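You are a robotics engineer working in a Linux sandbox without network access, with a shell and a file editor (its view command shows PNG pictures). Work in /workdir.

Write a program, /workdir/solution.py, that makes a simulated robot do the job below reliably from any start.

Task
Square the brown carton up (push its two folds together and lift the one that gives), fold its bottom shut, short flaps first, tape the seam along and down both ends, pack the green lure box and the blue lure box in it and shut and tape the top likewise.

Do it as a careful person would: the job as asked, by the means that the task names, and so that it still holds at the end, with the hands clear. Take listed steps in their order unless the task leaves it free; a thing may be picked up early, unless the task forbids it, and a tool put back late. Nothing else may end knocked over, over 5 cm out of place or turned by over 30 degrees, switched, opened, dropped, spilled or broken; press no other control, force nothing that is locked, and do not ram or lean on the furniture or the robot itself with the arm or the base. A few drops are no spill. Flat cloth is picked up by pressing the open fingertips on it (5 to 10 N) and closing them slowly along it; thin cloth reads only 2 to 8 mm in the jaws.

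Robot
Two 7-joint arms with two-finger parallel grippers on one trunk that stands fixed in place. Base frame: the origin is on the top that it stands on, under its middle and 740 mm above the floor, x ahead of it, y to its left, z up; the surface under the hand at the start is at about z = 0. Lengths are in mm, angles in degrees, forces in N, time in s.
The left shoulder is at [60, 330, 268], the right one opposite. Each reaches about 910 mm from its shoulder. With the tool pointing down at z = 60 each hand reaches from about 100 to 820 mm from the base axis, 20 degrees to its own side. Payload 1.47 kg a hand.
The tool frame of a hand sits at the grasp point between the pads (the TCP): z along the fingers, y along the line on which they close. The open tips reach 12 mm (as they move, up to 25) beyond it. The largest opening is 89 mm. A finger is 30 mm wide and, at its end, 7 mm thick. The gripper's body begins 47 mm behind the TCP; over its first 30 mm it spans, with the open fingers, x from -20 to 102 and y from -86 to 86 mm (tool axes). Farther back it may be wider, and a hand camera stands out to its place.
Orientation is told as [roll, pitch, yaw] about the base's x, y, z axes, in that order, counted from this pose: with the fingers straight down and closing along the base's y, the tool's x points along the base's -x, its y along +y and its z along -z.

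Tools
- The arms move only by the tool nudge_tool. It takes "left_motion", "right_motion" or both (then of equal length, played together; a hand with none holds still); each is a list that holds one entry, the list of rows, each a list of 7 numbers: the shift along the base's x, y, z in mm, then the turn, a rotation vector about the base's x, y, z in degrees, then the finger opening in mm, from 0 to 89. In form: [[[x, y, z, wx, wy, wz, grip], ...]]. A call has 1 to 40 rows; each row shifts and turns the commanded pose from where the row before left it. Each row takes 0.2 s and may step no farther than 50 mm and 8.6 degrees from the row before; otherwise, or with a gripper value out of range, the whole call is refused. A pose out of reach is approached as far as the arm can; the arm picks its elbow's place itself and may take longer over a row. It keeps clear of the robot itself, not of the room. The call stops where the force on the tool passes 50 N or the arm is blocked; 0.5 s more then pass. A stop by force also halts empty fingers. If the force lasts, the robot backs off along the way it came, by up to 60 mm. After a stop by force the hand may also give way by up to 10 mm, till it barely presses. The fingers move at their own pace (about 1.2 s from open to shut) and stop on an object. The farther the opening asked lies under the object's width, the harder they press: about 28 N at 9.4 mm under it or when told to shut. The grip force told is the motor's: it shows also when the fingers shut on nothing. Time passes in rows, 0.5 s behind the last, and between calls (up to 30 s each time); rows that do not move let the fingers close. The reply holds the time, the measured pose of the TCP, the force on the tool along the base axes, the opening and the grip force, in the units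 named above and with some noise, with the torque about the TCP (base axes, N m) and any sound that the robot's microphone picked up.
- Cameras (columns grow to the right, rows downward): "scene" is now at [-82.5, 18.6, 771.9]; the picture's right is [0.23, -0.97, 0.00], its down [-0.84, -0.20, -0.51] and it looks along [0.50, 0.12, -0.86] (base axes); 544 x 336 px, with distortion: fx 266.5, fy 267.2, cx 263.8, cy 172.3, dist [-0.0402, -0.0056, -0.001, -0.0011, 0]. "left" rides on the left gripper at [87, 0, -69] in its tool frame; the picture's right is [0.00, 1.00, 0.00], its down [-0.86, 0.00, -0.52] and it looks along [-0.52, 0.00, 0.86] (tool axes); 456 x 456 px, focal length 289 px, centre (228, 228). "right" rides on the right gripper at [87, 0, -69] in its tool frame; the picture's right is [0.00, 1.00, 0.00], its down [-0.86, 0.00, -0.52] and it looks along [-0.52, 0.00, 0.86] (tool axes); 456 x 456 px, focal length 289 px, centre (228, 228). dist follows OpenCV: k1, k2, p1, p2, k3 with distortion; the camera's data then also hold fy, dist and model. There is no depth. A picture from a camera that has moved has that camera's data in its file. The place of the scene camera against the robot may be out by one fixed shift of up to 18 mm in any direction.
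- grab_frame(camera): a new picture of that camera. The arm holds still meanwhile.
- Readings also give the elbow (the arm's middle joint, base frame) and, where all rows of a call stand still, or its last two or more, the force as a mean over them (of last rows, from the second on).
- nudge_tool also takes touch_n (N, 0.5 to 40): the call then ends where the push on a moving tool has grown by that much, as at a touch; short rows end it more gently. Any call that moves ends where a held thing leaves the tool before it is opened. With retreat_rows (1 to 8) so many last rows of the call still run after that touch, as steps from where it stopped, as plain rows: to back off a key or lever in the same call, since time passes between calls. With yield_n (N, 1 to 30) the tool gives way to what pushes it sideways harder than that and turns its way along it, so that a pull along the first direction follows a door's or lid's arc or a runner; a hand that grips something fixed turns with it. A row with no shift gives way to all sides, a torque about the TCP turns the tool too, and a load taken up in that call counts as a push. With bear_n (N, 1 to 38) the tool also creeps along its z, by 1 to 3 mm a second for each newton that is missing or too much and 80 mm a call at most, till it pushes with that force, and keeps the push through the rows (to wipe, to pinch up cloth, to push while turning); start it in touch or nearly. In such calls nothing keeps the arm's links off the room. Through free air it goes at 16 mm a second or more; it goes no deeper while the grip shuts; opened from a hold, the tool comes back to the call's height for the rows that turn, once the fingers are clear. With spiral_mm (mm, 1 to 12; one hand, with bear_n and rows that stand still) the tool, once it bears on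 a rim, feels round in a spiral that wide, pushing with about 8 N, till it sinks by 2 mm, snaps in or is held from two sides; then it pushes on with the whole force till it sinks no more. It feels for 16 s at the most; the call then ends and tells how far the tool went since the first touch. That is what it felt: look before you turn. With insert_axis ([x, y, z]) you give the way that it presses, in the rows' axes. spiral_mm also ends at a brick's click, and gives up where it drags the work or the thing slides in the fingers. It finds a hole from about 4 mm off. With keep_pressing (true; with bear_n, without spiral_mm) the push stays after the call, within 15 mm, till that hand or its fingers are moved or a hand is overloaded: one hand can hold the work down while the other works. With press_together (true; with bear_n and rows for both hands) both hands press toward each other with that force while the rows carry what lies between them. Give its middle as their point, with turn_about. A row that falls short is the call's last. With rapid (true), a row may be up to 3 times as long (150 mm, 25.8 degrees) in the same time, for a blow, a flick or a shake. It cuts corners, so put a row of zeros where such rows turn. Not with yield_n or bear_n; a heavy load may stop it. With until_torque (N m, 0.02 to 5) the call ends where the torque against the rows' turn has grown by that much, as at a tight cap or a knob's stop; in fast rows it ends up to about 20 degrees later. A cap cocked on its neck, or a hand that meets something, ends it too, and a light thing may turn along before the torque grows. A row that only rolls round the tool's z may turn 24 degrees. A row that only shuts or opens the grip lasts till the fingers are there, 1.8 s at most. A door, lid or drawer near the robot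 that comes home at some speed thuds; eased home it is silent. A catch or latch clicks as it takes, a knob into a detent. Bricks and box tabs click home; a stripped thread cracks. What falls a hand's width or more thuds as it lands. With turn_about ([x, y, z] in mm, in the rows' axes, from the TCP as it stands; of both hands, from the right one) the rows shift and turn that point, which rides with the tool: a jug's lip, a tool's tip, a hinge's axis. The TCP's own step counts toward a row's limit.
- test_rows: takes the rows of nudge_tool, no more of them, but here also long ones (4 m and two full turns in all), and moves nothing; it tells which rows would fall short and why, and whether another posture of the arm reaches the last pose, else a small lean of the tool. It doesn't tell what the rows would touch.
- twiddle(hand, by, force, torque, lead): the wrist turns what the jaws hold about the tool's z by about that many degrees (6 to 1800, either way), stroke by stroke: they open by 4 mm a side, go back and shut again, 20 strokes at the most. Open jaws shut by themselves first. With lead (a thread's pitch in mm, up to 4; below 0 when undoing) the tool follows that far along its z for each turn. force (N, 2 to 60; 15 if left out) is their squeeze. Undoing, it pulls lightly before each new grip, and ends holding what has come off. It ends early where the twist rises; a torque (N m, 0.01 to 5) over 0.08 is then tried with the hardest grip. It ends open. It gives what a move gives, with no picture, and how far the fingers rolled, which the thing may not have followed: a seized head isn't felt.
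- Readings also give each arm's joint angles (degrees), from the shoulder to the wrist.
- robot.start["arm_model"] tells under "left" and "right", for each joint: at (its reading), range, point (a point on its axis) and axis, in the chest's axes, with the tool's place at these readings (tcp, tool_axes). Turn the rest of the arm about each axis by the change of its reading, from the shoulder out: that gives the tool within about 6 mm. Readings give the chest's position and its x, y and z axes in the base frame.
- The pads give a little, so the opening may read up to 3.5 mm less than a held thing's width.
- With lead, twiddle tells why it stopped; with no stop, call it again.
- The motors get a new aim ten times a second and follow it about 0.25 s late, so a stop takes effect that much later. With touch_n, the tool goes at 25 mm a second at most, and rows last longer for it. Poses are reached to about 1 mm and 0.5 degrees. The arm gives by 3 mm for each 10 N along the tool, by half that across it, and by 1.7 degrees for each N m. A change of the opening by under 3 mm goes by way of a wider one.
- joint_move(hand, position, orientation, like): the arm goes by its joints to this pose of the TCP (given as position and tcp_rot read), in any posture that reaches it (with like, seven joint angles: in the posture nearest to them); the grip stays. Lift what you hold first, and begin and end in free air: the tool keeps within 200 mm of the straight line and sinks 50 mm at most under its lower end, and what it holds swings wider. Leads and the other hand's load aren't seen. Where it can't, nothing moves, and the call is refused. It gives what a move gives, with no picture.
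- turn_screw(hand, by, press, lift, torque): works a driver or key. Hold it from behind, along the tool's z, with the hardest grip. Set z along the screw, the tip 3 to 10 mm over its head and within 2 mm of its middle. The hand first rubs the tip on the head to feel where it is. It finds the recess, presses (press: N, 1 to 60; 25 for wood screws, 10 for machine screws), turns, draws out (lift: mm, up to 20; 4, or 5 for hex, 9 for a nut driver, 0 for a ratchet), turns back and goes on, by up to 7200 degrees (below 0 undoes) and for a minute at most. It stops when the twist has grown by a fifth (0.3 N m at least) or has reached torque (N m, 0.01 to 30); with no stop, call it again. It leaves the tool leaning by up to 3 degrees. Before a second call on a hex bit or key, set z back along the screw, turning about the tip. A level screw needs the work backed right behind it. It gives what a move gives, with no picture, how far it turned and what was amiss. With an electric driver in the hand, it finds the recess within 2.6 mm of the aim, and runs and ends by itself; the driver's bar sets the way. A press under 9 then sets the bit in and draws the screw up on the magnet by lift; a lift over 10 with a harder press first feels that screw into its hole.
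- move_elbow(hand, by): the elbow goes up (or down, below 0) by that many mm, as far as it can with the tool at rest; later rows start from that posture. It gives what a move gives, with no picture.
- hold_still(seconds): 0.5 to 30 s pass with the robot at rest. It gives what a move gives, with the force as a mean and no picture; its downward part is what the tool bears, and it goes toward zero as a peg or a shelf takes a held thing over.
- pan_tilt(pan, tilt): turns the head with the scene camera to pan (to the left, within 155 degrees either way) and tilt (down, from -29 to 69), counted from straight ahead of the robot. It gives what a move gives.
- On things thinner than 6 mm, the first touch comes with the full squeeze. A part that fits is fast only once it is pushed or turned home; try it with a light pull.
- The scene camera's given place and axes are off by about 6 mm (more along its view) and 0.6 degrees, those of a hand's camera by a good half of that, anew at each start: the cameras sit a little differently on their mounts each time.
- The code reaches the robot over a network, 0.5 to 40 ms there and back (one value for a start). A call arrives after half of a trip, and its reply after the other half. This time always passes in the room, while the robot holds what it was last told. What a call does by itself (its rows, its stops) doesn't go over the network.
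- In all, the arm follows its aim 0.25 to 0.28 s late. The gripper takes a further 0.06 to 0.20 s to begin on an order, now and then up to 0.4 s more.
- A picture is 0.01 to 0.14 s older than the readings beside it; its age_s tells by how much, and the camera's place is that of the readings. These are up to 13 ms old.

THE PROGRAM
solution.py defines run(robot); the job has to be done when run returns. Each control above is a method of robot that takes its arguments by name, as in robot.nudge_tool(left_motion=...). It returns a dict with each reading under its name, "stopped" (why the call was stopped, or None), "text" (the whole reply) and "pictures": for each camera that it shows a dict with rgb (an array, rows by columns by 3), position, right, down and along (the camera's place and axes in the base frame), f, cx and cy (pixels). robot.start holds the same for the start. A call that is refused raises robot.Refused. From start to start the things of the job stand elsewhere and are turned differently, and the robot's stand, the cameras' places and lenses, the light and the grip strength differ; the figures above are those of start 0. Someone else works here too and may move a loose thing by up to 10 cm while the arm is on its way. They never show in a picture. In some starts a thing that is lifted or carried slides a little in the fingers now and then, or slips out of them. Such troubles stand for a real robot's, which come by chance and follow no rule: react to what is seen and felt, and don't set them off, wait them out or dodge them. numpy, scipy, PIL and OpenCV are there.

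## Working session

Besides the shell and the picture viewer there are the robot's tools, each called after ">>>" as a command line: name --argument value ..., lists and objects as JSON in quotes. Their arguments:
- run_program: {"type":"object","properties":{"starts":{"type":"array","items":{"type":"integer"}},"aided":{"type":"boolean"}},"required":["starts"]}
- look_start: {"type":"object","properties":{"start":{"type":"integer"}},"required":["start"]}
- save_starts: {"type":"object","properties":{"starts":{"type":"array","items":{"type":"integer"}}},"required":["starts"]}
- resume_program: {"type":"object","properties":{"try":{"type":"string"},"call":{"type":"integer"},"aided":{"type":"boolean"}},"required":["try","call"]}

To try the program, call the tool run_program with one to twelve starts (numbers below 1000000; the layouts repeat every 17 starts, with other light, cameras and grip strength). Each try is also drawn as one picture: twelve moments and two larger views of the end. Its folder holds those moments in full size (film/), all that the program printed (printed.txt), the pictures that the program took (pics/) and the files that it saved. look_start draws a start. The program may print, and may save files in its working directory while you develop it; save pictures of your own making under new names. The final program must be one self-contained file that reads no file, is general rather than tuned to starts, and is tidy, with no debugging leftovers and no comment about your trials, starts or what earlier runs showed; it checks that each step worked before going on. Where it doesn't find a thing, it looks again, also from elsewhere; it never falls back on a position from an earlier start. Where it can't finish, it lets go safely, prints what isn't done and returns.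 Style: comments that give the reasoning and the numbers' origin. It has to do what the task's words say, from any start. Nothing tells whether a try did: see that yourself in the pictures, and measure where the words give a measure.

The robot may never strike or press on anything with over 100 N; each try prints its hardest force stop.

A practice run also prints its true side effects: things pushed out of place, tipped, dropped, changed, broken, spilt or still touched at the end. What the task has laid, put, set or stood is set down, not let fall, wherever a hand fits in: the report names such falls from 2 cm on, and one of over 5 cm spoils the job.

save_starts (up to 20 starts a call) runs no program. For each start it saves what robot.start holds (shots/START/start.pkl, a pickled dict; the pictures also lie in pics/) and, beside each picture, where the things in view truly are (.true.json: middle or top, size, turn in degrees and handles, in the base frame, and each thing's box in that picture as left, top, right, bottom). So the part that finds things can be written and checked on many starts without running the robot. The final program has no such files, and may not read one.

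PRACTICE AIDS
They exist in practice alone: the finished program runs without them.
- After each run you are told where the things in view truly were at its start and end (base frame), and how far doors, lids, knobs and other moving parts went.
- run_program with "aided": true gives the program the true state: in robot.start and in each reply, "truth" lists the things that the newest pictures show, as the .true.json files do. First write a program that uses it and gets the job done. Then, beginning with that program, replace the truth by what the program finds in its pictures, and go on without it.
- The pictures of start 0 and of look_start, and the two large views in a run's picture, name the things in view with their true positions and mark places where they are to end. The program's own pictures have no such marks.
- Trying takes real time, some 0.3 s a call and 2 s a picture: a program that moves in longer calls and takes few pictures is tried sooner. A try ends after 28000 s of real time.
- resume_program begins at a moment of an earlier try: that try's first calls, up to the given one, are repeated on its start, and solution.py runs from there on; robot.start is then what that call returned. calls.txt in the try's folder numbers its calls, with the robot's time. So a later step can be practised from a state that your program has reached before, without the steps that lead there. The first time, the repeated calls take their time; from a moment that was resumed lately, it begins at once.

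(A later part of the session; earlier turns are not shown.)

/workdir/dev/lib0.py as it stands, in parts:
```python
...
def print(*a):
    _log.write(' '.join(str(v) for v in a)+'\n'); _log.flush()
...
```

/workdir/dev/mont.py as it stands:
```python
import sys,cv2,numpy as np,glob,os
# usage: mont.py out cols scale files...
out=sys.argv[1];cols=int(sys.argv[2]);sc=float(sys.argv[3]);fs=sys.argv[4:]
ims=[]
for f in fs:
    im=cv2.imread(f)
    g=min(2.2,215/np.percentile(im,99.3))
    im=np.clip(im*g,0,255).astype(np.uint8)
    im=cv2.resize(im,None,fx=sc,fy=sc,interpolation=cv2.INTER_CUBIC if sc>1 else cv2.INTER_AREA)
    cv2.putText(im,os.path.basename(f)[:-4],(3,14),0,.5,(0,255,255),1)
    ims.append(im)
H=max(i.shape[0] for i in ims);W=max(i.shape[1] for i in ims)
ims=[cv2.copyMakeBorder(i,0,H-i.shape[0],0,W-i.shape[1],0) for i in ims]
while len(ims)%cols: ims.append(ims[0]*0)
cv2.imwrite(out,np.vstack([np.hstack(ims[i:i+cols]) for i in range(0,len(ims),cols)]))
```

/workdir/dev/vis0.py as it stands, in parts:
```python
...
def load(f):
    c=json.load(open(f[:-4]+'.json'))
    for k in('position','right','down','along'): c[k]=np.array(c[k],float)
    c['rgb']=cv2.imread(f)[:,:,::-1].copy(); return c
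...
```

```bash
cd /workdir/dev; cat lib0.py; for f in e10 e11 e12 e13; do echo "#### $f"; cat $f.py; done
```

```text
import numpy as np, cv2, json, pickle
from scipy.spatial.transform import Rotation as Rot

_log=open('log.txt','w')
def print(*a):
    _log.write(' '.join(str(v) for v in a)+'\n'); _log.flush()
R_DOWN = np.array([[-1.,0,0],[0,1,0],[0,0,-1]])
def A(*v): return np.array(v,float)
def unit(v): v=np.asarray(v,float); return v/np.linalg.norm(v)
def rot(axis,deg): return Rot.from_rotvec(unit(axis)*np.radians(deg)).as_matrix()
def rpy2R(rpy): return Rot.from_euler('xyz',rpy,degrees=True).as_matrix()@R_DOWN
def R2rpy(R): return Rot.from_matrix(R@R_DOWN.T).as_euler('xyz',degrees=True)
def rotvec(R): return np.degrees(Rot.from_matrix(R).as_rotvec())
def frame(z,x=None,y=None):
    z=unit(z)
    if x is not None:
        x=unit(np.asarray(x,float)-z*np.dot(x,z)); y=np.cross(z,x)
    else:
        y=unit(np.asarray(y,float)-z*np.dot(y,z)); x=np.cross(y,z)
    return np.column_stack([x,y,z])
def down(yaw): return rot((0,0,1),yaw)@R_DOWN
X,Y,Z=np.eye(3)

class Bot:
    def __init__(s,robot):
        s.r=robot; s.last=robot.start; s.n=0
        s.p={};s.R={};s.g={}
        for h in('left','right'):
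            s.sync(h); s.g[h]=min(89,s.last[h+'_width']) if s.last[h+'_grip_force']<3 else 0
    def pose(s,h): return np.array(s.last[h+'_position']),rpy2R(s.last[h+'_tcp_rot'])
    def sync(s,h): s.p[h],s.R[h]=s.pose(h)
    def take(s,rep):
        for t in rep.get('text','').split('\n'):
            if any(k in t.lower() for k in('sound','heard','microph','click','thud')): print('   SND',t[:200])
        s.last={**s.last,**rep}; return rep
    def show(s,tag,hs=('left','right')):
        l=s.last
        print(f"[{tag}] t={l['time_s']}",(l['stopped'] or '')[:110])
        for h in hs: print('    ',h,l[h+'_position'],l[h+'_tcp_rot'],'F',l[h+'_wrist_force'],'M',l[h+'_moment'],'w',l[h+'_width'],l[h+'_grip_force'],'q',[int(v) for v in l[h+'_joint angles']])
        extra=[t for t in l['text'].split('\n') if not t.startswith(('left_','right_','time_s','chest','head','left joints','right joints','stopped'))]
        if extra: print('    ',extra)
    def play(s,paths,step=40,turn=8,tag=None,**kw):
        """paths: hand -> list of (p,R,g) waypoints, equal counts"""
        rows={h:[] for h in paths}; cmd={h:[] for h in paths}
        cur={h:(s.p[h],s.R[h],s.g[h]) for h in paths}
        for k in range(len(next(iter(paths.values())))):
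            n=1;d={}
            for h in paths:
                p,R,g=paths[h][k]; p0,R0,g0=cur[h]
                p=p0 if p is None else np.array(p,float); R=R0 if R is None else R; g=g0 if g is None else g
                w=rotvec(R@R0.T); d[h]=(p,R,g,w)
                n=max(n,int(np.ceil(np.linalg.norm(p-p0)/step-1e-6)),int(np.ceil(np.linalg.norm(w)/turn-1e-6)))
            for h in paths:
                p,R,g,w=d[h]; p0,R0,g0=cur[h]
                for i in range(n):
                    rows[h].append([*map(float,(p-p0)/n),*map(float,w/n),float(g)])
                    cmd[h].append((p0+(p-p0)*(i+1)/n,Rot.from_rotvec(np.radians(w*(i+1)/n)).as_matrix()@R0,g))
                cur[h]=(p,R,g)
        N=len(rows[h])
        for i in range(0,N,40):
            rep=s.take(s.r.nudge_tool(**{h+'_motion':[rows[h][i:i+40]] for h in paths},**kw))
            for h in paths: s.p[h],s.R[h],s.g[h]=cmd[h][min(i+40,N)-1]
            if rep['stopped'] or 'out of reach' in rep['text']:
                for h in (s.p if rep['stopped'] else paths): s.sync(h)
                if not ('touch_n' in kw and 'as was asked' in (rep['stopped'] or '')): print('   !!',(rep['stopped'] or '')[:100],[t[:250] for t in rep['text'].split('\n') if 'reach' in t or 'leant' in t])
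                break
            for h in paths:
                e=s.pose(h)[0]-s.p[h]
                if np.linalg.norm(e)>4+.3*np.linalg.norm(rep[h+'_wrist_force']) and 'bear_n' not in kw: s.show(f'off {e}',[h])
        if tag: s.show(tag,list(paths))
        return rep
    def go(s,h,p=None,R=None,g=None,**kw): return s.play({h:[(p,R,g)]},**kw)
    def jmove(s,h,p,R,like=None,tag=None):
        kw={} if like is None else {'like':[float(v) for v in like]}
        rep=s.take(s.r.joint_move(hand=h,position=[float(v) for v in p],orientation=[float(v) for v in R2rpy(R)],**kw))
        s.sync(h)
        if tag or rep['stopped'] or np.linalg.norm(s.p[h]-p)>2: s.show(tag or f'jmove off {s.p[h]-p}',[h])
        return rep
    def pic(s,cam):
        rep=s.take(s.r.grab_frame(camera=cam)); return rep['pictures'][cam]
    def truth(s,key=''):
        for t in s.last.get('truth',[]):
            if key in t['name']: print('      T',{k:v for k,v in t.items() if k not in('box','moves','shut_open')})
CAM_AT=A(87,0,-69)
CAM_R=np.column_stack([A(0,1,0),unit((-.856,0,-.517)),unit((-.517,0,.856))])
def look_pose(eye,target,downdir):
    al=unit(np.array(target,float)-eye); dn=unit(np.array(downdir,float)-al*np.dot(downdir,al)); rt=np.cross(dn,al)
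    R=np.column_stack([rt,dn,al])@CAM_R.T
    return np.array(eye,float)-R@CAM_AT,R

def tr(b,key):
    return next((t for t in b.last.get('truth',[]) if t['name'].endswith(key)),None)
def brief(b,only=None):
    out=[]
    for t in b.last.get('truth',[]):
        n=t['name']
        if 'carton ' in n and 'leaflet' not in n:
            n=''.join(w[0] for w in n.replace('brown carton ','').split())
            out.append(f"{n}:{t.get('now',t.get('yaw'))}@{[int(v) for v in t.get('pivot',t.get('top'))]}".replace(' ',''))
        elif 'gun' in n or 'tape' in n: out.append(f"{n}:{t.get('centre')} yaw {t.get('yaw')} tilt {t.get('tilt')}")
    print('      T',' '.join(sorted(o for o in out if only is None or o.split(':')[0] in only.split())))
def at(R,pt,off): return np.array(pt,float)-R@np.array(off,float)
np.set_printoptions(precision=1,suppress=True,linewidth=200)
def gunframe(b):
    t=tr(b,'tape gun'); a=rot(Z,t['yaw'])@X
    return A(*t['centre']),a,np.cross(Z,a)
def hold(b,t=1,tag=None,hs=('left','right')):
    b.take(b.r.hold_still(seconds=t))
    if tag: b.show(tag,hs)
def gun_pose(roller,s,h,grip=-50,beta=0):
    """tool pose for roller centre, travel dir s, handle elevation h"""
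    hd=s*np.cos(np.radians(h))+Z*np.sin(np.radians(h)); a=-hd; c=np.cross(Z,s); bb=np.cross(c,a)
    return np.array(roller,float)+a*(grip-141)+bb*33, rot(bb,-beta)@frame(-c,x=-a)
def gun_tool(a,c,beta): 
    bb=np.cross(c,a); return rot(bb,-beta)@frame(-c,x=a)
def gun_pose(roller,s,h,grip=-50,beta=0,dz=3):
    hd=s*np.cos(np.radians(h))+Z*np.sin(np.radians(h)); a=-hd; c=np.cross(Z,s); bb=np.cross(c,a)
    return np.array(roller,float)+a*(grip-141)+bb*33+c*dz, gun_tool(a,c,beta)
def tiplen(g): return 12.2+np.sqrt(55**2-(35.465-(89-g)/2)**2)-42.04
def side_pose(P,n,m,al,g=89,cam=1):
    """fingertips on a wall at P; n into the wall; m in the wall, across the fingertip line"""
    a=np.radians(al); R=frame(n*np.cos(a)-m*np.sin(a),x=cam*m)
    return at(R,P,(15*cam*np.clip(al/5,-1,1),0,tiplen(g))),R
def mdir(psi): return rot(Y,psi)@Z
#### e10
def run(robot):
    b=Bot(robot); E=(-15,0,24.5)
    b.take(robot.pan_tilt(pan=0,tilt=62))
    b.jmove('left',A(330,200,300),down(180),like=[25,-20,0,120,0,70,0])
    b.jmove('right',A(360,-400,300),down(180),like=[0,-20,0,120,0,70,0])
    b.pic('scene')
    pr,u,v=flat(b); c=pr+u*240; yaw=np.degrees(np.arctan2(v[1],v[0]))
    reach(b,'left',[(c+Z*150,down(yaw+90)),(c+Z*20,down(yaw+90)),(A(325,-20,20),down(90))])
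    b.go('left',c+Z*30)
    b.go('left',c+Z*10,touch_n=3,step=3)
    b.go('left',A(325,-20,b.p['left'][2]),down(90),step=15,bear_n=8);b.sync('left')
    b.go('left',b.p['left']+A(0,0,150),g=0)
    b.pic('left');b.pic('scene');brief(b,'bw')
    pr,u,v=flat(b); pl=pr+370*u
    RL=rot(v,-2)@frame(-Z,x=u); RR=rot(v,-3)@frame(-Z,x=-u)
    b.jmove('left',at(RL,pl+u*12+Z*150,E),RL,like=[71,-26,-32,147,-16,56,140])
    b.go('right',g=0)
    b.jmove('right',at(RR,pr-u*12+Z*150,E),RR,like=[33,-39,-20,158,-15,60,114])
    b.play({'left':[(at(RL,pl+u*12+Z*8,E),RL,0),(at(RL,pl+u*12+Z*2,E),RL,0)],'right':[(at(RR,pr-u*12+Z*8,E),RR,0),(at(RR,pr-u*12+Z*1,E),RR,0)]},step=20)
    b.go('left',b.p['left']-u*12,step=5)
    b.go('right',b.p['right']+u*25,step=3,touch_n=8)
    p0=b.p['right'].copy(); D=19
    b.go('right',p0+u*D,step=3);print(F(b))
    def arc(th):
        t=np.radians(th); r=np.interp(th,[80,120],[150,135]); return -u*(r*np.cos(t)+4*np.sin(t))+Z*r*np.sin(t)+u*np.interp(th,[2,6,14,30,80,110],[D,D,9,5,5,0])
    def to(a,c,look=True,n=3):
        b.play({'right':[(p0+u*D+arc(t)-arc(2),None,None) for t in np.linspace(a,c,int(abs(c-a)/n)+2)[1:]]})
        if look:print(c,b.last['right_wrist_force'])
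        if look: b.pic('scene');brief(b,'bw')
    to(2,8,0,1);to(8,20,0);to(20,55)
    e=b.p['left']+b.R['left']@A(*E)
    b.play({'left':[(at(R,e+Z*(30*np.sin(np.radians(t))-1),E),R,0) for t in range(6,27,4) for R in [rot(v,-t)@frame(-Z,x=u)]]})
    to(55,98);hold(b,30);to(98,86)
    b.play({'left':[(b.p['left']+u*30+Z*30,None,0),(pl+u*90+Z*200,RL,89)]})
    b.pic('scene');brief(b,'bw lw rw')
    pr,u,v=flat(b); C=pr+u*110+Z*75; Rc=np.column_stack([v,u,Z])
    print(C,u)
    p,R=pinch_pose(C,Rc,1,back=90)
    b.play({'left':[(p+Z*40,R,89),(*pinch_pose(C,Rc,1,back=50),89)]},tag='pre')
    b.pic('left')
#### e11
def run(robot):
    b=Bot(robot)
    b.pic('scene');pl,u,v,th=lying(b); brief(b,'bw')
    p0=b.p['right'].copy()
    def arc(th):
        t=np.radians(th); r=np.interp(th,[80,120],[150,135]); return -u*(r*np.cos(t)+4*np.sin(t))+Z*r*np.sin(t)+u*np.interp(th,[2,6,14,30,80,110],[19,19,9,5,5,0])
    b.play({'right':[(p0+arc(t)-arc(98),None,None) for t in np.linspace(98,30,24)[1:]]})
    b.pic('scene');brief(b,'bw')
    b.play({'right':[(b.p['right']-u*30+Z*30,None,0),(b.p['right']-u*50+Z*170,None,89)],'left':[(b.p['left']+u*30+Z*30,None,0),(pl+u*60+Z*200,frame(-Z,x=u),65)]})
    b.pic('scene');pl,u,v,th=lying(b); brief(b,'bw')
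    Rc=np.column_stack([v,u,Z]); C=pl-u*110+Z*75
    def lean(a,back=0,zc=105,a2=None):
        p,R=pinch_pose(C,Rc,1,zc=zc,back=back); p0,_=pinch_pose(C,Rc,1,zc=zc); h=pl-u*2+Z*2
        Q=rot(v,a); Q2=rot(v,a if a2 is None else a2)
        return h+Q@(p0-h)+Q2@(p-p0),Q2@R
    a=90-np.degrees(th); a2=min(a,32)
    p,R=lean(a,80,a2=a2)
    b.play({'left':[(p+Z*40,R,65),(*lean(a,50,a2=a2),65)]},tag='pre')
    b.pic('left');brief(b,'bw')
    b.go('left',*lean(a,a2=a2),step=15,tag='in')
    b.pic('left');brief(b,'bw')
    b.go('left',g=0,tag='shut')
    b.pic('left');b.pic('scene');brief(b,'bw lw rw lbf bbf')
    b.play({'left':[(*lean(t),0) for t in np.linspace(a2,0,8)]},tag='up')
    b.pic('scene');brief(b,'bw lw rw lbf bbf')
    p,R=pinch_pose(C,Rc,-1,zc=95,back=80)
    b.play({'right':[(p+Z*60,R,89),(*pinch_pose(C,Rc,-1,zc=95,back=50),89)]},tag='pre')
    b.pic('right');brief(b,'bw lw rw lbf bbf')
    b.go('right',*pinch_pose(C,Rc,-1,zc=95),step=15,tag='in')
    b.go('right',g=0,tag='shut')
    b.pic('right');b.pic('scene');brief(b,'bw lw rw lbf bbf')
    C2=A(240,-40,119); path={'left':[],'right':[]}
    for t in np.linspace(0,1,16):
        Q=rot(Z,-np.degrees(np.arctan2(v[1],v[0]))*t)@rot(u,90*t); c=C+(C2-C)*t; c[2]=np.interp(t,[0,.5,1],[95,165,150])
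        for h,sd,zc in(('left',1,105),('right',-1,95)): path[h].append((*pinch_pose(c,Q@Rc,sd,zc=zc),0))
    b.play(path,tag='turned')
    b.pic('scene');brief(b)
    b.play({h:[(b.p[h]-Z*45,None,None)] for h in path},step=4,touch_n=3,tag='down')
    b.pic('scene');brief(b)
#### e12
def run(robot):
    b=Bot(robot)
    u,v=Y,X; C=A(320,-15,75)
    p0,R0=b.p['left'],b.R['left']
    b.go('left',p0+Z*40);b.pic('scene');brief(b,'bw lw lbf');print(F(b,'left'))
    C2=A(240,-40,119); 
    for T in ((0,.5),(.5,1)):
        path=[]
        for t in np.linspace(*T,8):
            Q=rot(u,90*t); c=C+(C2-C)*t; c[2]=np.interp(t,[0,.5,1],[115,200,220])
            path.append((c+Q@(p0-C),Q@R0,0))
        b.play({'left':path});b.pic('scene');brief(b,'bw lw lbf rw');print(F(b,'left'))
    hold(b,5);b.pic('scene');brief(b,'bw lw lbf rw');print(F(b,'left'))
#### e13
def run(robot):
    b=Bot(robot)
    p0,R0=b.p['left'],b.R['left']; Q=rot(X,-5.8); h=p0-Z*80
    b.go('left',h+Q@(p0-h)+A(0,-20,-60),Q@R0)
    look(b,'bw lw rw lbf')
    b.go('left',b.p['left']-Z*45,step=4,touch_n=2,tag='down');look(b,'bw lw rw lbf')
    rw=A(*tr(b,'right wall')['centre']); lw=A(*tr(b,'left wall')['centre'])
    P=rw*A(1,1,0)+Z*225; R=down(180)
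    reach(b,'right',[(P+Z*90,R),(P,R),(P+A(-190,45,0),R)])
    b.go('right',P,step=20);b.go('right',g=0,tag='pinch');look(b,'bw lw rw')
    th0=np.radians(180-tr(b,'back wall')['now']); pR=b.p['right'].copy(); pL=b.p['left'].copy()
    def shear(a,c):
        path={'left':[],'right':[]}
        for t in np.radians(np.linspace(a,c,int(abs(a-c)/3)+2)[1:]):
            d=220*A(np.cos(t)-np.cos(th0),-np.sin(t)+np.sin(th0),0)
            path['right'].append((pR+d*A(.85,.5,0),None,None)); path['left'].append((pL-d*A(.15,.5,0),None,None))
        b.play(path); print(c,F(b,'left'),F(b));look(b,'bw')
    shear(np.degrees(th0),100);shear(100,130);hold(b,20);print(F(b));shear(130,90)
    b.play({h:[(None,None,50)] for h in b.p});look(b,'bw lw rw lbf rbf')
    b.play({'right':[(b.p['right']+Z*100,None,None)],'left':[(b.p['left']+A(30,0,100),None,None)]});look(b,'bw lw rw lbf rbf')
    hold(b,10);look(b,'bw')
```

```bash
cd /workdir/dev; cat c1.py; for f in e17 e18 e21; do echo "#### $f"; cat $f.py; done; cat mk.sh pr last crop
```

```text
def flat(b):
    w=tr(b,'back wall'); pr=A(*w['pivot']); v=unit(-A(*w['axis'])); u=np.cross(Z,v); pr[2]=0
    return pr,u,v
def pinch_pose(C,Rc,side,ga=62,zc=105,d=3,back=0):
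    """Rc columns: v,u,w of the carton"""
    v,u,w=Rc.T; g=np.radians(ga)
    R=frame(v*np.cos(g)-w*np.sin(g),x=v*np.sin(g)+w*np.cos(g))
    return C-v*(115.3-d)+u*108*side+w*(zc-75)-R[:,2]*back,R
def lying(b):
    w=tr(b,'back wall'); pr=A(*w['pivot']); v=unit(-A(*w['axis'])*A(1,1,0)); u=np.cross(Z,v); th=np.radians(180-w['now'])
    pl=pr+u*(220+150*np.cos(th)); pl[2]=0
    return pl,u,v,th
def look(b,keys=None,cam='scene'):
    b.pic(cam)
    out=[]
    for t in b.last['truth']:
        n=t['name']
        if 'brown carton ' in n and 'now' in t:
            n=''.join(w[0] for w in n.replace('brown carton ','').split())
            if keys and n in keys.split(): out.append(f"{n}:{t['now']}"+(f"@{[int(v) for v in t['centre']]}".replace(' ','') if n.endswith('w') else ''))
    print('      T',b.last['time_s'],' '.join(sorted(out)))
def standing(b):
    """centre, short-wall direction (near to far), long direction (right to left)"""
    f=tr(b,'brown carton'); i=tr(b,'inside'); w=tr(b,'back wall')
    C=(A(*f['centre'])+A(*w['centre']))/2; s=A(*w['centre'])-A(*f['centre']); s[2]=0
    u=-(rot(Z,f['yaw'])@X); u=u if u[1]>0 else -u
    return C,unit(s),u
def press_pose(H,n,R,phi,r,g=0):
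    """tool pose whose fingertip just touches the outside of a flap hinged at H, folded phi toward n"""
    f=np.radians(phi); d=Z*np.cos(f)+n*np.sin(f); o=Z*np.sin(f)-n*np.cos(f)
    cs=np.array([R@A(x,y,tiplen(g)) for x in(-15,15) for y in(-7-g/2,7+g/2)])
    k=cs@o; w=np.exp(-(k-k.min())/3); c=w@cs/w.sum()
    p=H+d*r-c; return p+o*(2-((p+cs-H)@o).min()),R
def tape_way(C,s,top,tail=55,rho=15,hs=(90,90,60,55),beta=46):
    """roller centre and handle elevation along the strip"""
    e0=C*A(1,1,0)-s*114+Z*top; e1=e0+s*228; W=[(e0-s*rho-Z*tail,hs[0])]
    W+=[(e0+rho*(-s*np.cos(t)+Z*np.sin(t)),hs[0]) for t in np.radians([0,30,60,90])]
    W+=[(e0+Z*rho+s*60,hs[1]),(e0+Z*rho+s*150,hs[2])]
    W+=[(e1+rho*(s*np.sin(t)+Z*np.cos(t)),hs[3]) for t in np.radians([0,30,60,90])]+[(e1+s*rho-Z*tail,hs[3])]
    return W
def gun_balls(roller,s,h):
    hd=s*np.cos(np.radians(h))+Z*np.sin(np.radians(h)); a=-hd; c=np.cross(Z,s); bb=np.cross(c,a)
    return np.array([np.r_[roller+a*(x-141)+bb*(y+50),r] for x,y,r in((141,-50,28),(100,-30,35),(34,10,62),(-30,-17,20),(-70,-17,20),(-110,-17,20),(-145,-17,20))])
def gap(B,O): return (np.linalg.norm(B[:,None,:3]-O[None,:,:3],axis=2)-B[:,None,3]-O[None,:,3]).min()
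#### e17
def run(robot):
    b=Bot(robot); b.pic('scene'); C,s,u=standing(b); K='lbf rbf bw fbf bbf'
    Hh={h:C+u*112*sd+Z*39.3 for h,sd in(('left',1),('right',-1))}; N={'left':-u,'right':u}
    R={h:rot(np.cross(Z,N[h]),-12)@frame(-Z,x=-N[h]) for h in N}
    P=lambda h,f,r=52:press_pose(Hh[h],N[h],R[h],f,r)
    b.play({h:[(b.p[h]+A(0,0,30)-N[h]*50,None,0)] for h in N})
    for h in N:
        p,Rr=P(h,0); reach(b,h,[(p-N[h]*30+Z*80,Rr),(p,Rr),P(h,130)])
    b.play({h:[(P(h,0)[0]-N[h]*15,None,0)]+[(*P(h,f),0) for f in np.linspace(0,150,18)] for h in N})
    hold(b,3)
    b.play({h:[(*P(h,f),0) for f in (135,120,110,95,80,65)]+[(P(h,65)[0]+Z*110-N[h]*70,None,60)] for h in N});look(b,K)
    C,s,u=standing(b)
    N={'left':s,'right':-s}; Hh={h:C-N[h]*77+Z*43.3 for h in N}
    R={h:rot(np.cross(Z,N[h]),-14)@frame(-Z,x=-N[h]) for h in N}
    P=lambda h,f,r=48:press_pose(Hh[h],N[h],R[h],f,r,60)
    for h in('right','left'):
        p,Rr=P(h,0); reach(b,h,[(p-N[h]*15+Z*80,Rr),(p,Rr),P(h,75)])
    b.play({h:[(P(h,0)[0]-N[h]*15,None,60),(*P(h,0),60)] for h in N})
    def to(a,c,lk=1):
        b.play({h:[(*P(h,f),60) for f in np.linspace(a,c,int(abs(a-c)/6)+2)[1:]] for h in N})
        if lk: print(c,b.last['left_wrist_force'],b.last['right_wrist_force']); look(b,K)
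    to(0,30);to(30,78);hold(b,3);to(78,35)
    b.play({h:[(b.p[h]+Z*100,None,None)] for h in N})
    b.go('right',A(400,-330,330),down(180),55)
    look(b,K);C,s,u=standing(b)
    R=frame(-Z,x=u); P=C-u*80+Z*45.3
    reach(b,'left',[(P+Z*100,R),(P,R)],tag='over');b.go('left',g=80)
    b.play({'left':[(P+Z*(55*np.cos(f)+tiplen(g)),R,g) for f in np.radians([35,45,55,65,75,85]) for g in[min(80,2*(77-55*np.sin(f)-2))]]},step=6);print(F(b,'left'));look(b,K)
    b.go('left',b.p['left']-Z*20,touch_n=8,step=3);print(F(b,'left'));look(b,K)
    b.pic('left');b.pic('scene')
    c,a,bb=gunframe(b); Rg=gun_tool(a,Z,40); Pg=c+a*-50+bb*-17; Pg[2]=32
    reach(b,'right',[(Pg-Rg[:,2]*60+Z*40,Rg),(Pg,Rg)],tag='gun')
    b.play({'right':[(Pg-Rg[:,2]*50,Rg,55),(Pg,Rg,55)]},step=20);b.go('right',g=0,tag='grip')
    b.go('right',Pg+A(60,60,220),tag='lift');b.pic('right');b.pic('scene')
#### e18
def run(robot):
    b=Bot(robot); K='bw fbf bbf'
    b.pic('scene');C,s,u=standing(b);top=165
    R=frame(-Z,x=u); P=C+u*85+Z*45.3
    b.go('left',b.p['left']+Z*65,g=41,step=10);b.sync('left');b.go('left',P+Z*90,R,41);look(b,K)
    b.go('left',P+Z*35,step=8);b.go('left',P+Z*5,step=3,touch_n=12);print(F(b,'left'))
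    s=-u; r0=C*A(1,1,0)+s*35+Z*(top+15)
    W=tape_way(C,s,top)
    reach(b,'right',[gun_pose(r0+Z*90+s*30,s,60,beta=46),gun_pose(r0,s,60,beta=46),gun_pose(W[-1][0],s,55,beta=46)],tag='up')
    b.go('right',*gun_pose(r0+Z*20,s,60,beta=46));hold(b,1);print(F(b));b.pic('right');b.truth('tape')
    b.go('right',b.p['right']-Z*35,step=3,touch_n=5);hold(b,1);print(F(b));print(b.last['text'][-300:])
    for k in range(3):
        b.go('right',b.p['right']+s*22,step=5);hold(b,1);print(F(b))
    b.pic('right');b.pic('left');b.pic('scene');b.truth('tape')
#### e21
def run(robot):
    b=Bot(robot); K='bw fbf bbf rw'
    b.pic('scene');C,s,u=standing(b);top=165;s=-u
    o=C*A(1,1,0)+Z*top
    def now(h): return b.p['right']-gun_pose(A(0,0,0),s,h,beta=46)[0]
    def to(r,h,t=0,step=30,**k):
        b.go('right',*gun_pose(r,s,h,beta=46),step=step,turn=8,**k)
        if t:hold(b,t);print(now(h)-o,h,F(b))
    b.take(robot.nudge_tool(left_motion=[[[0,0,0,0,0,0,41]]*8],bear_n=25,keep_pressing=True));b.sync('left')
    to(o+s*130+Z*18,40);to(o+s*131-Z*14,40);to(o+s*114-Z*14,40,touch_n=6,step=1.5,t=.5)
    to(now(40)-s*3,40,t=.5);to(now(40)-Z*30-s,40,step=4,t=.5);to(now(40)+s*30,40);to(now(40)+s*50+Z*70,40)
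    b.go('left',b.p['left']+Z*40,step=6);b.go('left',A(200,300,400))
    for y,h,n in((24,35,4),(-26,60,.8),(-76,85,4)):
        print('TEST',y,h)
        r=o+s*y
        to(r+Z*40,h);to(r+Z*18,h);to(r,h,touch_n=n,step=1,t=.5)
        to(now(h)-Z*(3 if n>1 else .3),h,t=.5)
        to(now(h)+Z*20,h);to(o+s*130+Z*60,40)
    b.go('right',A(330,-450,330));b.pic('scene')
    b.go('left',A(330,120,330))
    p,R=look_pose(A(385,-270,255),A(255,-165,125),Y)
    b.jmove('left',p,R,like=[165,-53,-106,105,4,60,-27]);b.pic('left')
    b.take(robot.pan_tilt(pan=0,tilt=12));b.pic('scene')
    b.take(robot.pan_tilt(pan=-60,tilt=12));b.pic('scene')
#!/bin/bash
cd /workdir/dev; cat "$@" > ../solution.py; python3 -m py_compile ../solution.py && echo ok
#!/bin/bash
# print latest run's printed.txt
d=$(ls -d /workdir/runs/* | sort | tail -${N:-1} | head -1); echo $d; cut -c1-${W:-230} $d/log.txt; tail -3 $d/printed.txt | cut -c1-200
#!/bin/bash
# last cols scale pattern : montage of latest run's pictures
rm -f /workdir/v/a.png; d=$(ls -d /workdir/runs/* | sort | tail -1)
python3 /workdir/dev/mont.py /workdir/v/a.png $1 $2 $(ls $d/pics/*${3}.png | grep -v /000_ | tail -${4:-99})
#!/usr/bin/env python3
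# crop x0 y0 x1 y1 scale cols pattern [n]
import sys,glob,cv2,numpy as np
x0,y0,x1,y1=map(int,sys.argv[1:5]);sc=float(sys.argv[5]);cols=int(sys.argv[6])
d=sorted(glob.glob('/workdir/runs/*'))[-1]
fs=sorted(f for f in glob.glob(d+'/pics/*'+sys.argv[7]+'.png') if '/000_' not in f)[-int(sys.argv[8]) if len(sys.argv)>8 else 0:]
im=[cv2.putText(cv2.resize(cv2.imread(f)[y0:y1,x0:x1],None,fx=sc,fy=sc,interpolation=cv2.INTER_CUBIC),f.split('/')[-1][:-4],(3,12),0,.4,(0,255,255)) for f in fs]
while len(im)%cols: im.append(im[0]*0)
cv2.imwrite('/workdir/v/a.png',np.vstack([np.hstack(im[i:i+cols]) for i in range(0,len(im),cols)]))
```

```bash
cd /workdir; ls shots/0 shots/0/pics; python3 dev/mont.py v/a.png 2 1.6 shots/0/pics/000_scene.png shots/12/pics/000_scene.png shots/3/pics/000_scene.png shots/11/pics/000_scene.png; python3 -c "
import json
for t in json.load(open('shots/12/pics/000_scene.true.json'))['things']: print(t)
"; cat dev/vis0.py
```

```text
shots/0:
pics
start.pkl

shots/0/pics:
000_left.json
000_left.png
000_left.true.json
000_right.json
000_right.png
000_right.true.json
000_scene.json
000_scene.png
000_scene.true.json
{'name': 'green lure box', 'centre': [311.0, 236.0, 16.0], 'size': [165.0, 50.0, 32.0], 'yaw': -118.0, 'tilt': 0, 'foot_top_z': [0.0, 32.0], 'box': [171, 139, 221, 173]}
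{'name': 'brown carton inside', 'top': [129.0, -136.0, 79.0], 'size': [208.0, 138.0], 'yaw': -67.0}
{'name': 'blue lure box', 'centre': [183.0, 260.0, 16.0], 'size': [165.0, 50.0, 32.0], 'yaw': 107.0, 'tilt': 0, 'foot_top_z': [0.0, 32.0], 'box': [156, 175, 211, 207]}
{'name': 'carton leaflet', 'centre': [584.0, -159.0, 133.0], 'size': [420.0, 193.0, 265.0], 'yaw': -89.0, 'tilt': 0, 'foot_top_z': [0.0, 265.0], 'box': [247, 24, 375, 117]}
{'name': 'red sock', 'centre': [437.0, 363.0, 22.0], 'corners': [[386.0, 321.0, 30.0], [442.0, 303.0, 7.0], [483.0, 405.0, 10.0], [456.0, 429.0, 15.0]], 'top_z': 60.0, 'box': [148, 114, 182, 139]}
{'name': 'teal t-shirt', 'centre': [626.0, -580.0, 39.0], 'corners': [[522.0, -629.0, 19.0], [713.0, -653.0, 10.0], [698.0, -512.0, 6.0], [571.0, -479.0, 5.0]], 'top_z': 125.0, 'box': [380, 56, 431, 101]}
{'name': 'shirt basket', 'centre': [622.0, -576.0, 35.0], 'size': [330.0, 232.0, 70.0], 'yaw': -90.0, 'tilt': 0, 'foot_top_z': [0.0, 70.0], 'box': [365, 55, 461, 113]}
{'name': 'yellow wiping cloth', 'centre': [581.0, 176.0, 22.0], 'corners': [[513.0, 231.0, 45.0], [518.0, 90.0, 47.0], [693.0, 177.0, 11.0], [671.0, 220.0, 15.0]], 'top_z': 64.0, 'box': [200, 72, 240, 104]}
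{'name': 'brown carton back top flap', 'centre': [297.0, -226.0, 11.0], 'handles': [[324.0, -215.0, 11.0]], 'moves': 'turns', 'axis': [-0.4, 0.92, 0.0], 'pivot': [262.0, -242.0, 11.0], 'now': 0.0, 'shut_open': [90.0, 0.0], 'box': [297, 140, 361, 180]}
{'name': 'washing basket', 'centre': [622.0, 264.0, 25.0], 'size': [355.0, 232.0, 50.0], 'yaw': -90.0, 'tilt': 0, 'foot_top_z': [0.0, 50.0], 'box': [145, 59, 243, 112]}
{'name': 'blue wiping cloth', 'centre': [624.0, 318.0, 21.0], 'corners': [[526.0, 356.0, 5.0], [558.0, 242.0, 20.0], [711.0, 227.0, 16.0], [669.0, 384.0, 7.0]], 'top_z': 57.0, 'box': [161, 69, 210, 104]}
{'name': 'brown carton back wall', 'centre': [222.0, -259.0, 11.0], 'moves': 'turns', 'axis': [-0.92, -0.4, 0.0], 'pivot': [266.0, -360.0, 9.0], 'now': 178.0, 'shut_open': [90.0, 0.0], 'box': [307, 157, 377, 204]}
{'name': 'red sock', 'centre': [420.0, -670.0, 24.0], 'corners': [[373.0, -715.0, 44.0], [471.0, -694.0, 14.0], [476.0, -648.0, 17.0], [398.0, -622.0, 14.0]], 'top_z': 61.0, 'box': [428, 115, 461, 136]}
{'name': 'red tape gun', 'centre': [177.0, -525.0, 29.0], 'size': [307.0, 125.0, 58.0], 'yaw': 1.0, 'tilt': 0, 'foot_top_z': [0.0, 58.0], 'handles': [[84.0, -543.0, 29.0]], 'box': [423, 165, 451, 239]}
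{'name': 'brown carton left top flap', 'centre': [220.0, -58.0, 8.0], 'handles': [[247.0, -46.0, 8.0]], 'moves': 'turns', 'axis': [-0.4, 0.92, -0.03], 'pivot': [185.0, -73.0, 8.0], 'now': 0.0, 'shut_open': [90.0, 0.0], 'box': [257, 164, 306, 199]}
{'name': 'brown carton front top flap', 'centre': [237.0, -89.0, 2.0], 'handles': [[265.0, -77.0, 2.0]], 'moves': 'turns', 'axis': [0.4, -0.92, 0.0], 'pivot': [202.0, -104.0, 2.0], 'now': 0.0, 'shut_open': [90.0, 0.0], 'box': [258, 163, 307, 197]}
import numpy as np, cv2, json
def load(f):
    c=json.load(open(f[:-4]+'.json'))
    for k in('position','right','down','along'): c[k]=np.array(c[k],float)
    c['rgb']=cv2.imread(f)[:,:,::-1].copy(); return c
def project(c,P):
    d=np.asarray(P,float)-c['position']; z=d@c['along']; x=d@c['right']/z; y=d@c['down']/z
    if 'dist' in c:
        k1,k2,p1,p2,k3=c['dist']; r=x*x+y*y; g=1+k1*r+k2*r*r+k3*r**3
        x,y=x*g+2*p1*x*y+p2*(r+2*x*x),y*g+p1*(r+2*y*y)+2*p2*x*y
    return np.stack([c['cx']+c['f']*x,c['cy']+c.get('fy',c['f'])*y],-1)
def ray(c,px):
    px=np.asarray(px,float); x=(px[...,0]-c['cx'])/c['f']; y=(px[...,1]-c['cy'])/c.get('fy',c['f'])
    return x[...,None]*c['right']+y[...,None]*c['down']+c['along']
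def tri(obs):
    M=np.zeros((3,3));v=np.zeros(3)
    for c,px in obs:
        d=ray(c,px);d/=np.linalg.norm(d);Q=np.eye(3)-np.outer(d,d);M+=Q;v+=Q@c['position']
    p=np.linalg.solve(M,v); return p,[np.round(project(c,p)-px,1) for c,px in obs]
def ortho(c,o,ex,ey,xr,yr,s=1):
    gx,gy=np.meshgrid(np.arange(xr[0],xr[1],1/s),np.arange(yr[1],yr[0],-1/s))
    px=project(c,np.array(o,float)+gx[...,None]*np.array(ex)+gy[...,None]*np.array(ey)).astype(np.float32)-.5
    return cv2.remap(c['rgb'],px[...,0],px[...,1],cv2.INTER_CUBIC)
def grid(im,xr,yr,s,step=10):
    im=np.clip(im[:,:,::-1]*min(2.5,220/np.percentile(im,99)),0,255).astype(np.uint8).copy()
    for x in range(int(np.ceil(xr[0]/step))*step,int(xr[1]),step):
        for y in range(int(np.ceil(yr[0]/step))*step,int(yr[1]),step):
            cv2.circle(im,(int((x-xr[0])*s),int((yr[1]-y)*s)),1,(255,255,0),-1)
        if x%(2*step)==0: cv2.putText(im,str(x),(int((x-xr[0])*s)-10,12),0,.4,(0,255,255),1)
    for y in range(int(np.ceil(yr[0]/step))*step,int(yr[1]),step):
        if y%(2*step)==0: cv2.putText(im,str(y),(0,int((yr[1]-y)*s)+4),0,.4,(0,255,255),1)
    return im
```

View /workdir/v/a.png

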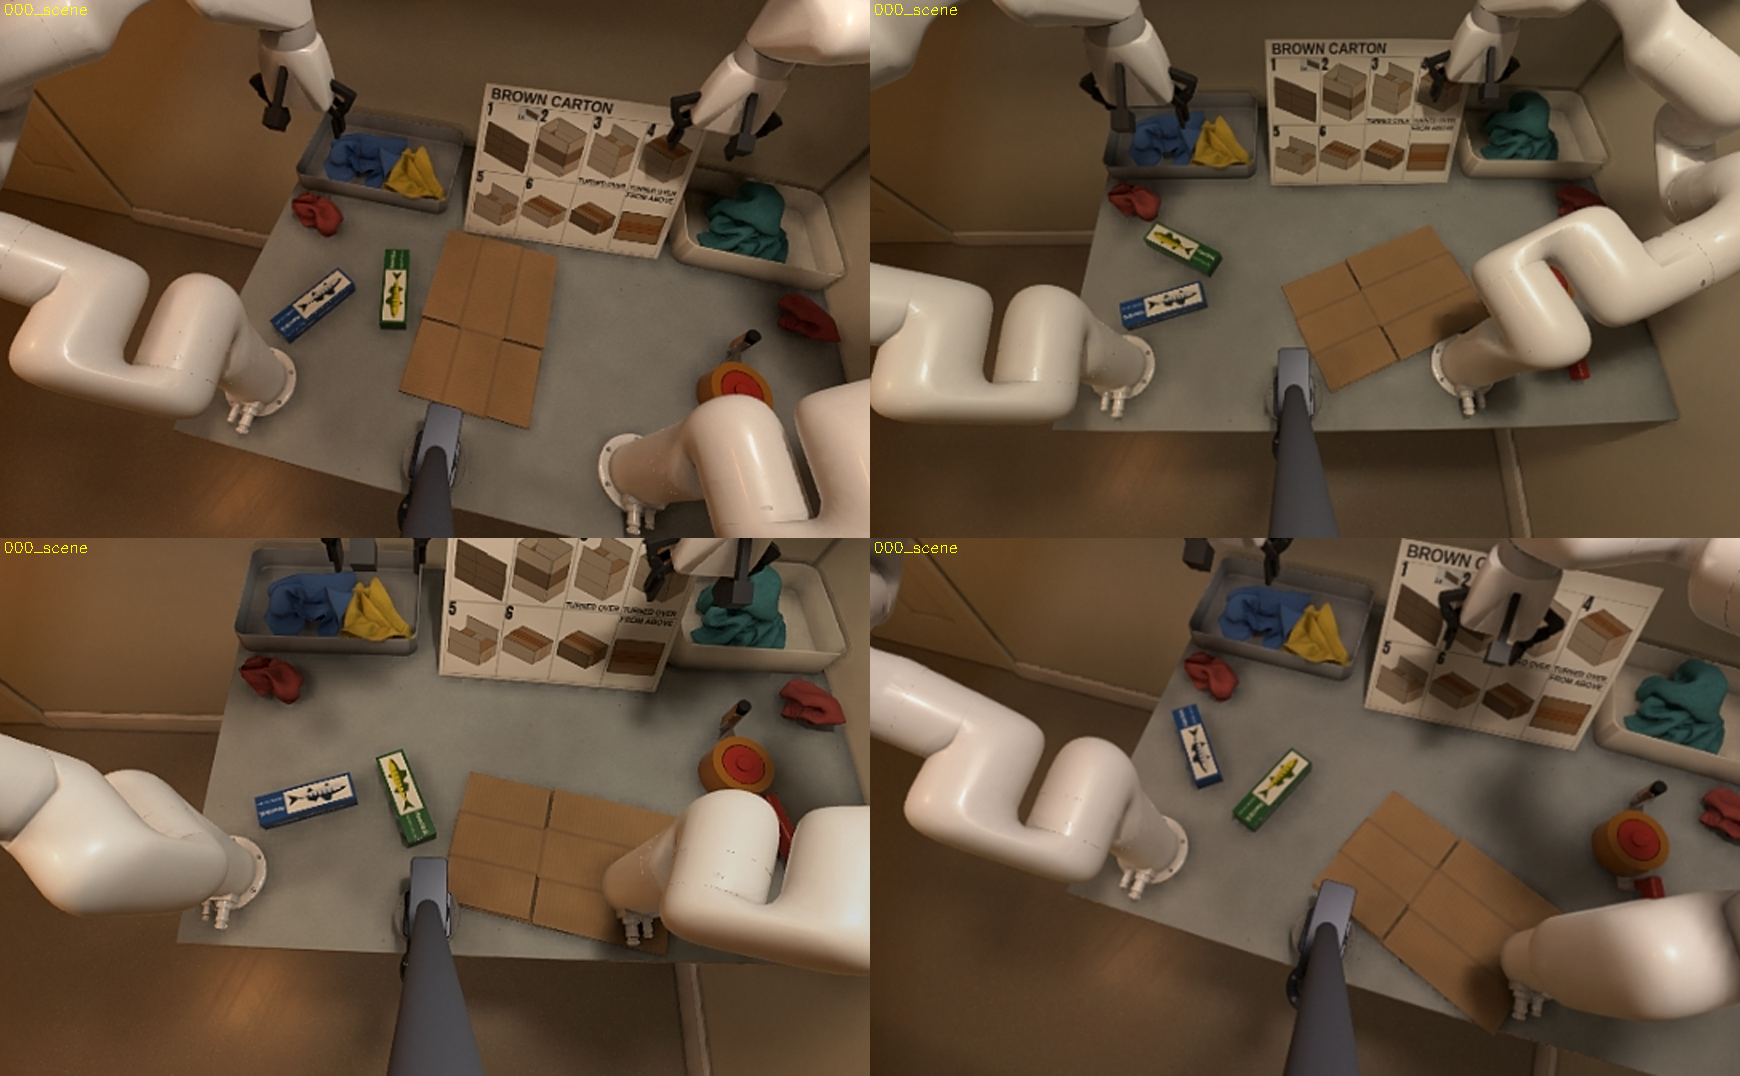

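```bash
cd /workdir; sed -n 96,126p runs/037_start12/calls.txt | cut -c1-150; cat dev/plan.py | head -60; python3 - <<'E'
import pickle
d=pickle.load(open('/workdir/shots/12/start.pkl','rb'))
print(d.keys()); print(d['arm_model']['left']); print(d['text'][:900])
d2=pickle.load(open('/workdir/shots/3/start.pkl','rb'))
print(d2['arm_model']['left'], d2['chest position'], d2['chest axes'])
print({k:(v if k!='rgb' else v.shape) for k,v in d['pictures']['scene'].items()})
E
```

```text
96 214.8 s grab_frame
97 214.9 s grab_frame
98 218.8 s joint_move
99 220.5 s nudge_tool
100 222.2 s nudge_tool
101 223.9 s nudge_tool
102 223.9 s grab_frame
103 224.0 s grab_frame
104 224.0 s grab_frame
105 225.9 s nudge_tool
106 227.5 s nudge_tool
107 227.5 s grab_frame
108 229.4 s nudge_tool
109 231.7 s nudge_tool
110 234.4 s joint_move
111 235.3 s nudge_tool
112 236.8 s hold_still
113 236.8 s grab_frame
114 239.4 s nudge_tool
115 240.9 s hold_still
116 242.5 s nudge_tool
117 244.0 s hold_still
118 245.5 s nudge_tool
119 247.0 s hold_still
120 248.6 s nudge_tool
121 250.1 s hold_still
122 250.1 s grab_frame
123 250.1 s grab_frame
124 250.1 s grab_frame
def seg(a,b,r,n): return [np.r_[a+(b-a)*t,r] for t in np.linspace(0,1,n)]
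def balls(arm,q):
    p,R,P,W=arm.fk(q)
    bend=P[4]-W[4]*230
    B=seg(P[1],P[2],55,5)[2:]+[np.r_[P[3],60]]+seg(P[3],bend,50,3)+seg(bend,P[4],45,5)+seg(P[6]-R[:,2]*110,P[6]+R[:,2]*20,48,4)
    B+=[np.r_[p+R@A(*o[:3]),o[3]] for o in((0,0,-90,42),(0,45,-75,35),(0,-45,-75,35),(85,0,-85,25),(-40,0,-105,25))]
    return np.array(B)
OTHER=[None]
def clear(arm,q):
    B=balls(arm,q);x,y,z,r=B.T
    d={'table':z-r,'gun':np.maximum(z-r-50,y+400-r),'wall':y+680-r}
    d['leaflet']=np.where(y<150,np.maximum(z-r-275,(455+z*.6-x)*.86-r),999)
    d['shelf']=np.hypot(np.maximum(485-x,0),np.maximum(np.abs(z-648)-15,0))-r
    d['basket']=np.maximum(z-r-90,500-x-r)
    mast=A(-30,0,0)+np.outer(np.clip(z,0,770)/770,A(-60,0,770))
    d['mast']=np.linalg.norm(B[:,:3]-mast,axis=1)-r-45
    base=arm.pt[0]
    d['base']=(np.linalg.norm(B[:,:3]-np.c_[np.full(len(z),base[0]),np.full(len(z),base[1]),np.clip(z,0,290)],axis=1)-r-65)[7:]
    ob=base*A(1,-1,1)
    d['obase']=np.linalg.norm(B[:,:3]-np.c_[np.full(len(z),ob[0]),np.full(len(z),ob[1]),np.clip(z,0,290)],axis=1)-r-90
    if OTHER[0] is not None:
        O=OTHER[0]; d['other']=(np.linalg.norm(B[:,None,:3]-O[None,:,:3],axis=2)-r[:,None]-O[None,:,3]).min(1)
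    k=min(d,key=lambda k:d[k].min()); return d[k].min(),k
def between(poses,step=30,turn=8):
    out=[poses[0]]
    for (p0,R0),(p,R) in zip(poses,poses[1:]):
        w=rotvec(R@R0.T);n=max(1,int(np.ceil(max(np.linalg.norm(p-p0)/step,np.linalg.norm(w)/turn))))
        out+=[(p0+(p-p0)*t,Rot.from_rotvec(np.radians(w*t)).as_matrix()@R0) for t in np.arange(1,n+1)/n]
    return out
def follow(arm,q,poses,verbose=False):
    lim=clr=999;why='';worst=0;jump=0
    for p,R in between([arm.fk(q)[:2]]+list(poses)):
        q1,err=arm.ik(p,R,q,it=12,margin=0); jump=max(jump,np.abs(q1-q).max()); q=q1; worst=max(worst,err)
        lim=min(lim,(q-arm.rng[:,0]).min(),(arm.rng[:,1]-q).min())
        c,k=clear(arm,q)
        if c<clr:clr,why=c,k
        if verbose: print(p,q,round(c),k,round(err,1))
        if err>5:break
    return q,dict(lim=round(lim),clr=round(clr),why=why,err=round(float(worst),1),jump=round(jump))
def postures(arm,p,R,n=60,seed=0,wild=False):
    rs=np.random.RandomState(seed);out=[]
    for i in range(n):
        q=rs.uniform([-90,-60,-90,60,-90,20,-150],[90,40,90,160,90,120,150])
        q,err=arm.ik(p,R,q,it=60)
        if err<.5 and (wild or (q[5]>-5 and abs(q[2])<115 and abs(q[4])<120 and abs(q[0])<125)) and all(np.abs(q-o).max()>15 for o in out): out.append(q)
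    return out
def best(arm,poses,n=60,top=5,wild=False):
    res=[]
    for q in postures(arm,*poses[0],n,wild=wild):
        qe,m=follow(arm,q,poses)
        res.append((min(m['lim']*3,m['clr'],120-2*m['jump'])-(1000 if m['err']>1 else 0),q,qe,m))
    res.sort(key=lambda r:-r[0]); return res[:top]
import pickle as _pk
_m=_pk.load(open('/workdir/shots/7/start.pkl','rb'))['arm_model']
ARM={h:Arm(_m[h],A(0,0,267.8)) for h in('left','right')}
def reach(b,h,poses,tag=None,n=40):
    q0=np.array(b.last[h+'_joint angles'])
    o='left' if h=='right' else 'right'; OTHER[0]=balls(ARM[o],b.last[o+'_joint angles'])
    res=best(ARM[h],poses,n,top=99)
    sc,q,qe,m=max(res,key=lambda r:min(r[0],70)-.12*np.abs(r[1]-q0).sum()/2)
dict_keys(['stopped', 'text', 'time_s', 'left_position', 'left_tcp_rot', 'left_wrist_force', 'left_moment', 'left_width', 'left_grip_force', 'left_joint angles', 'left_elbow', 'right_position', 'right_tcp_rot', 'right_wrist_force', 'right_moment', 'right_width', 'right_grip_force', 'right_joint angles', 'right_elbow', 'chest position', 'chest axes', 'head pan, tilt', 'pictures', 'arm_model'])
{'at': [84.52, -42.28, -49.89, 126.69, -31.12, 84.57, -133.51], 'range': [[-175.0, 175.0], [-116.0, 118.0], [-175.0, 175.0], [-3.0, 181.0], [-175.0, 175.0], [-95.0, 178.0], [-175.0, 175.0]], 'point': [[60.0, 330.0, 0.0], [60.0, 330.0, 0.0], [41.2, 526.2, 216.8], [83.5, 505.2, 239.6], [351.7, 280.9, 273.2], [351.7, 280.9, 273.2], [404.0, 225.8, 176.2]], 'axis': [[0.0, 0.0, -1.0], [0.9954, 0.0955, 0.0], [0.0643, -0.6697, -0.7398], [0.5872, 0.6248, -0.5146], [-0.6854, 0.722, 0.0945], [0.7252, 0.6885, 0.0], [0.0, 0.0001, 1.0]], 'slides': [False, False, False, False, False, False, False], 'tcp': [404.0, 225.8, 26.4], 'tool_axes': [[-1.0, 0.0, 0.0], [0.0, 1.0, -0.0001], [0.0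, -0.0001, -1.0]]}
time_s: 0.0
left_position: [403.8, 225.9, 294.4]
left_tcp_rot: [0.0, 0.0, 0.0]
left_wrist_force: [0.3, 0.2, -0.3]
left_moment: [0.02, 0.02, -0.02]
left_width: 88.8
left_grip_force: 0.0
left_joint angles: [84.5, -42.3, -49.9, 126.7, -31.1, 84.6, -133.5]
left_elbow: [80.8, 508.6, 508.2]
right_position: [549.6, -330.4, 216.0]
right_tcp_rot: [0.0, 0.0, -0.1]
right_wrist_force: [-0.7, -0.8, 0.6]
right_moment: [0.05, -0.02, 0.01]
right_width: 89.2
right_grip_force: 0.0
right_joint angles: [-69.6, 67.5, 104.9, 108.2, -63.9, 96.1, -136.9]
right_elbow: [201.0, -557.6, 391.9]
chest position: [-0.0, 0.1, 267.8]
chest axes: [[1.0, 0.0, 0.0], [0.0, 1.0, 0.0], [0.0, 0.0, 1.0]]
head pan, tilt: [-1.4, 66.6]
{'at': [41.06, -13.21, -2.71, 112.8, -0.62, 80.4, -141.45], 'range': [[-175.0, 175.0], [-116.0, 118.0], [-175.0, 175.0], [-3.0, 181.0], [-175.0, 175.0], [-95.0, 178.0], [-175.0, 175.0]], 'point': [[60.0, 330.0, 0.0], [60.0, 330.0, 0.0], [9.5, 374.0, 285.3], [49.6, 342.3, 297.3], [324.5, 124.6, 316.5], [324.5, 124.6, 316.5], [383.9, 77.3, 219.5]], 'axis': [[0.0, 0.0, -1.0], [0.6568, 0.754, 0.0], [0.1723, -0.1501, -0.9735], [0.6214, 0.7834, -0.0108], [-0.7714, 0.6141, 0.1668], [0.6228, 0.7824, -0.0001], [0.0001, 0.0001, 1.0]], 'slides': [False, False, False, False, False, False, False], 'tcp': [383.9, 77.2, 69.7], 'tool_axes': [[-1.0, -0.0005, 0.0001], [-0.0005, 1.0, -0.0001], [-0.0001, -0.0001, -1.0]]} [0.0, -0.0, 268.0] [[1.0, 0.0004, 0.0], [-0.0004, 1.0, 0.0], [0.0, 0.0, 1.0]]
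{'position': array([-91.9,  -1.6, 762.4]), 'right': array([-0.0237, -0.9997,  0.    ]), 'down': array([-0.9176,  0.0217, -0.397 ]), 'along': array([ 0.3969, -0.0094, -0.9178]), 'f': 244.1, 'cx': 263.8, 'cy': 172.3, 'fy': 244.7, 'dist': array([-0.0402, -0.0056, -0.001 , -0.0011,  0.    ]), 'model': 'radial', 'age_s': 0.024, 'rgb': (336, 544, 3)}
```

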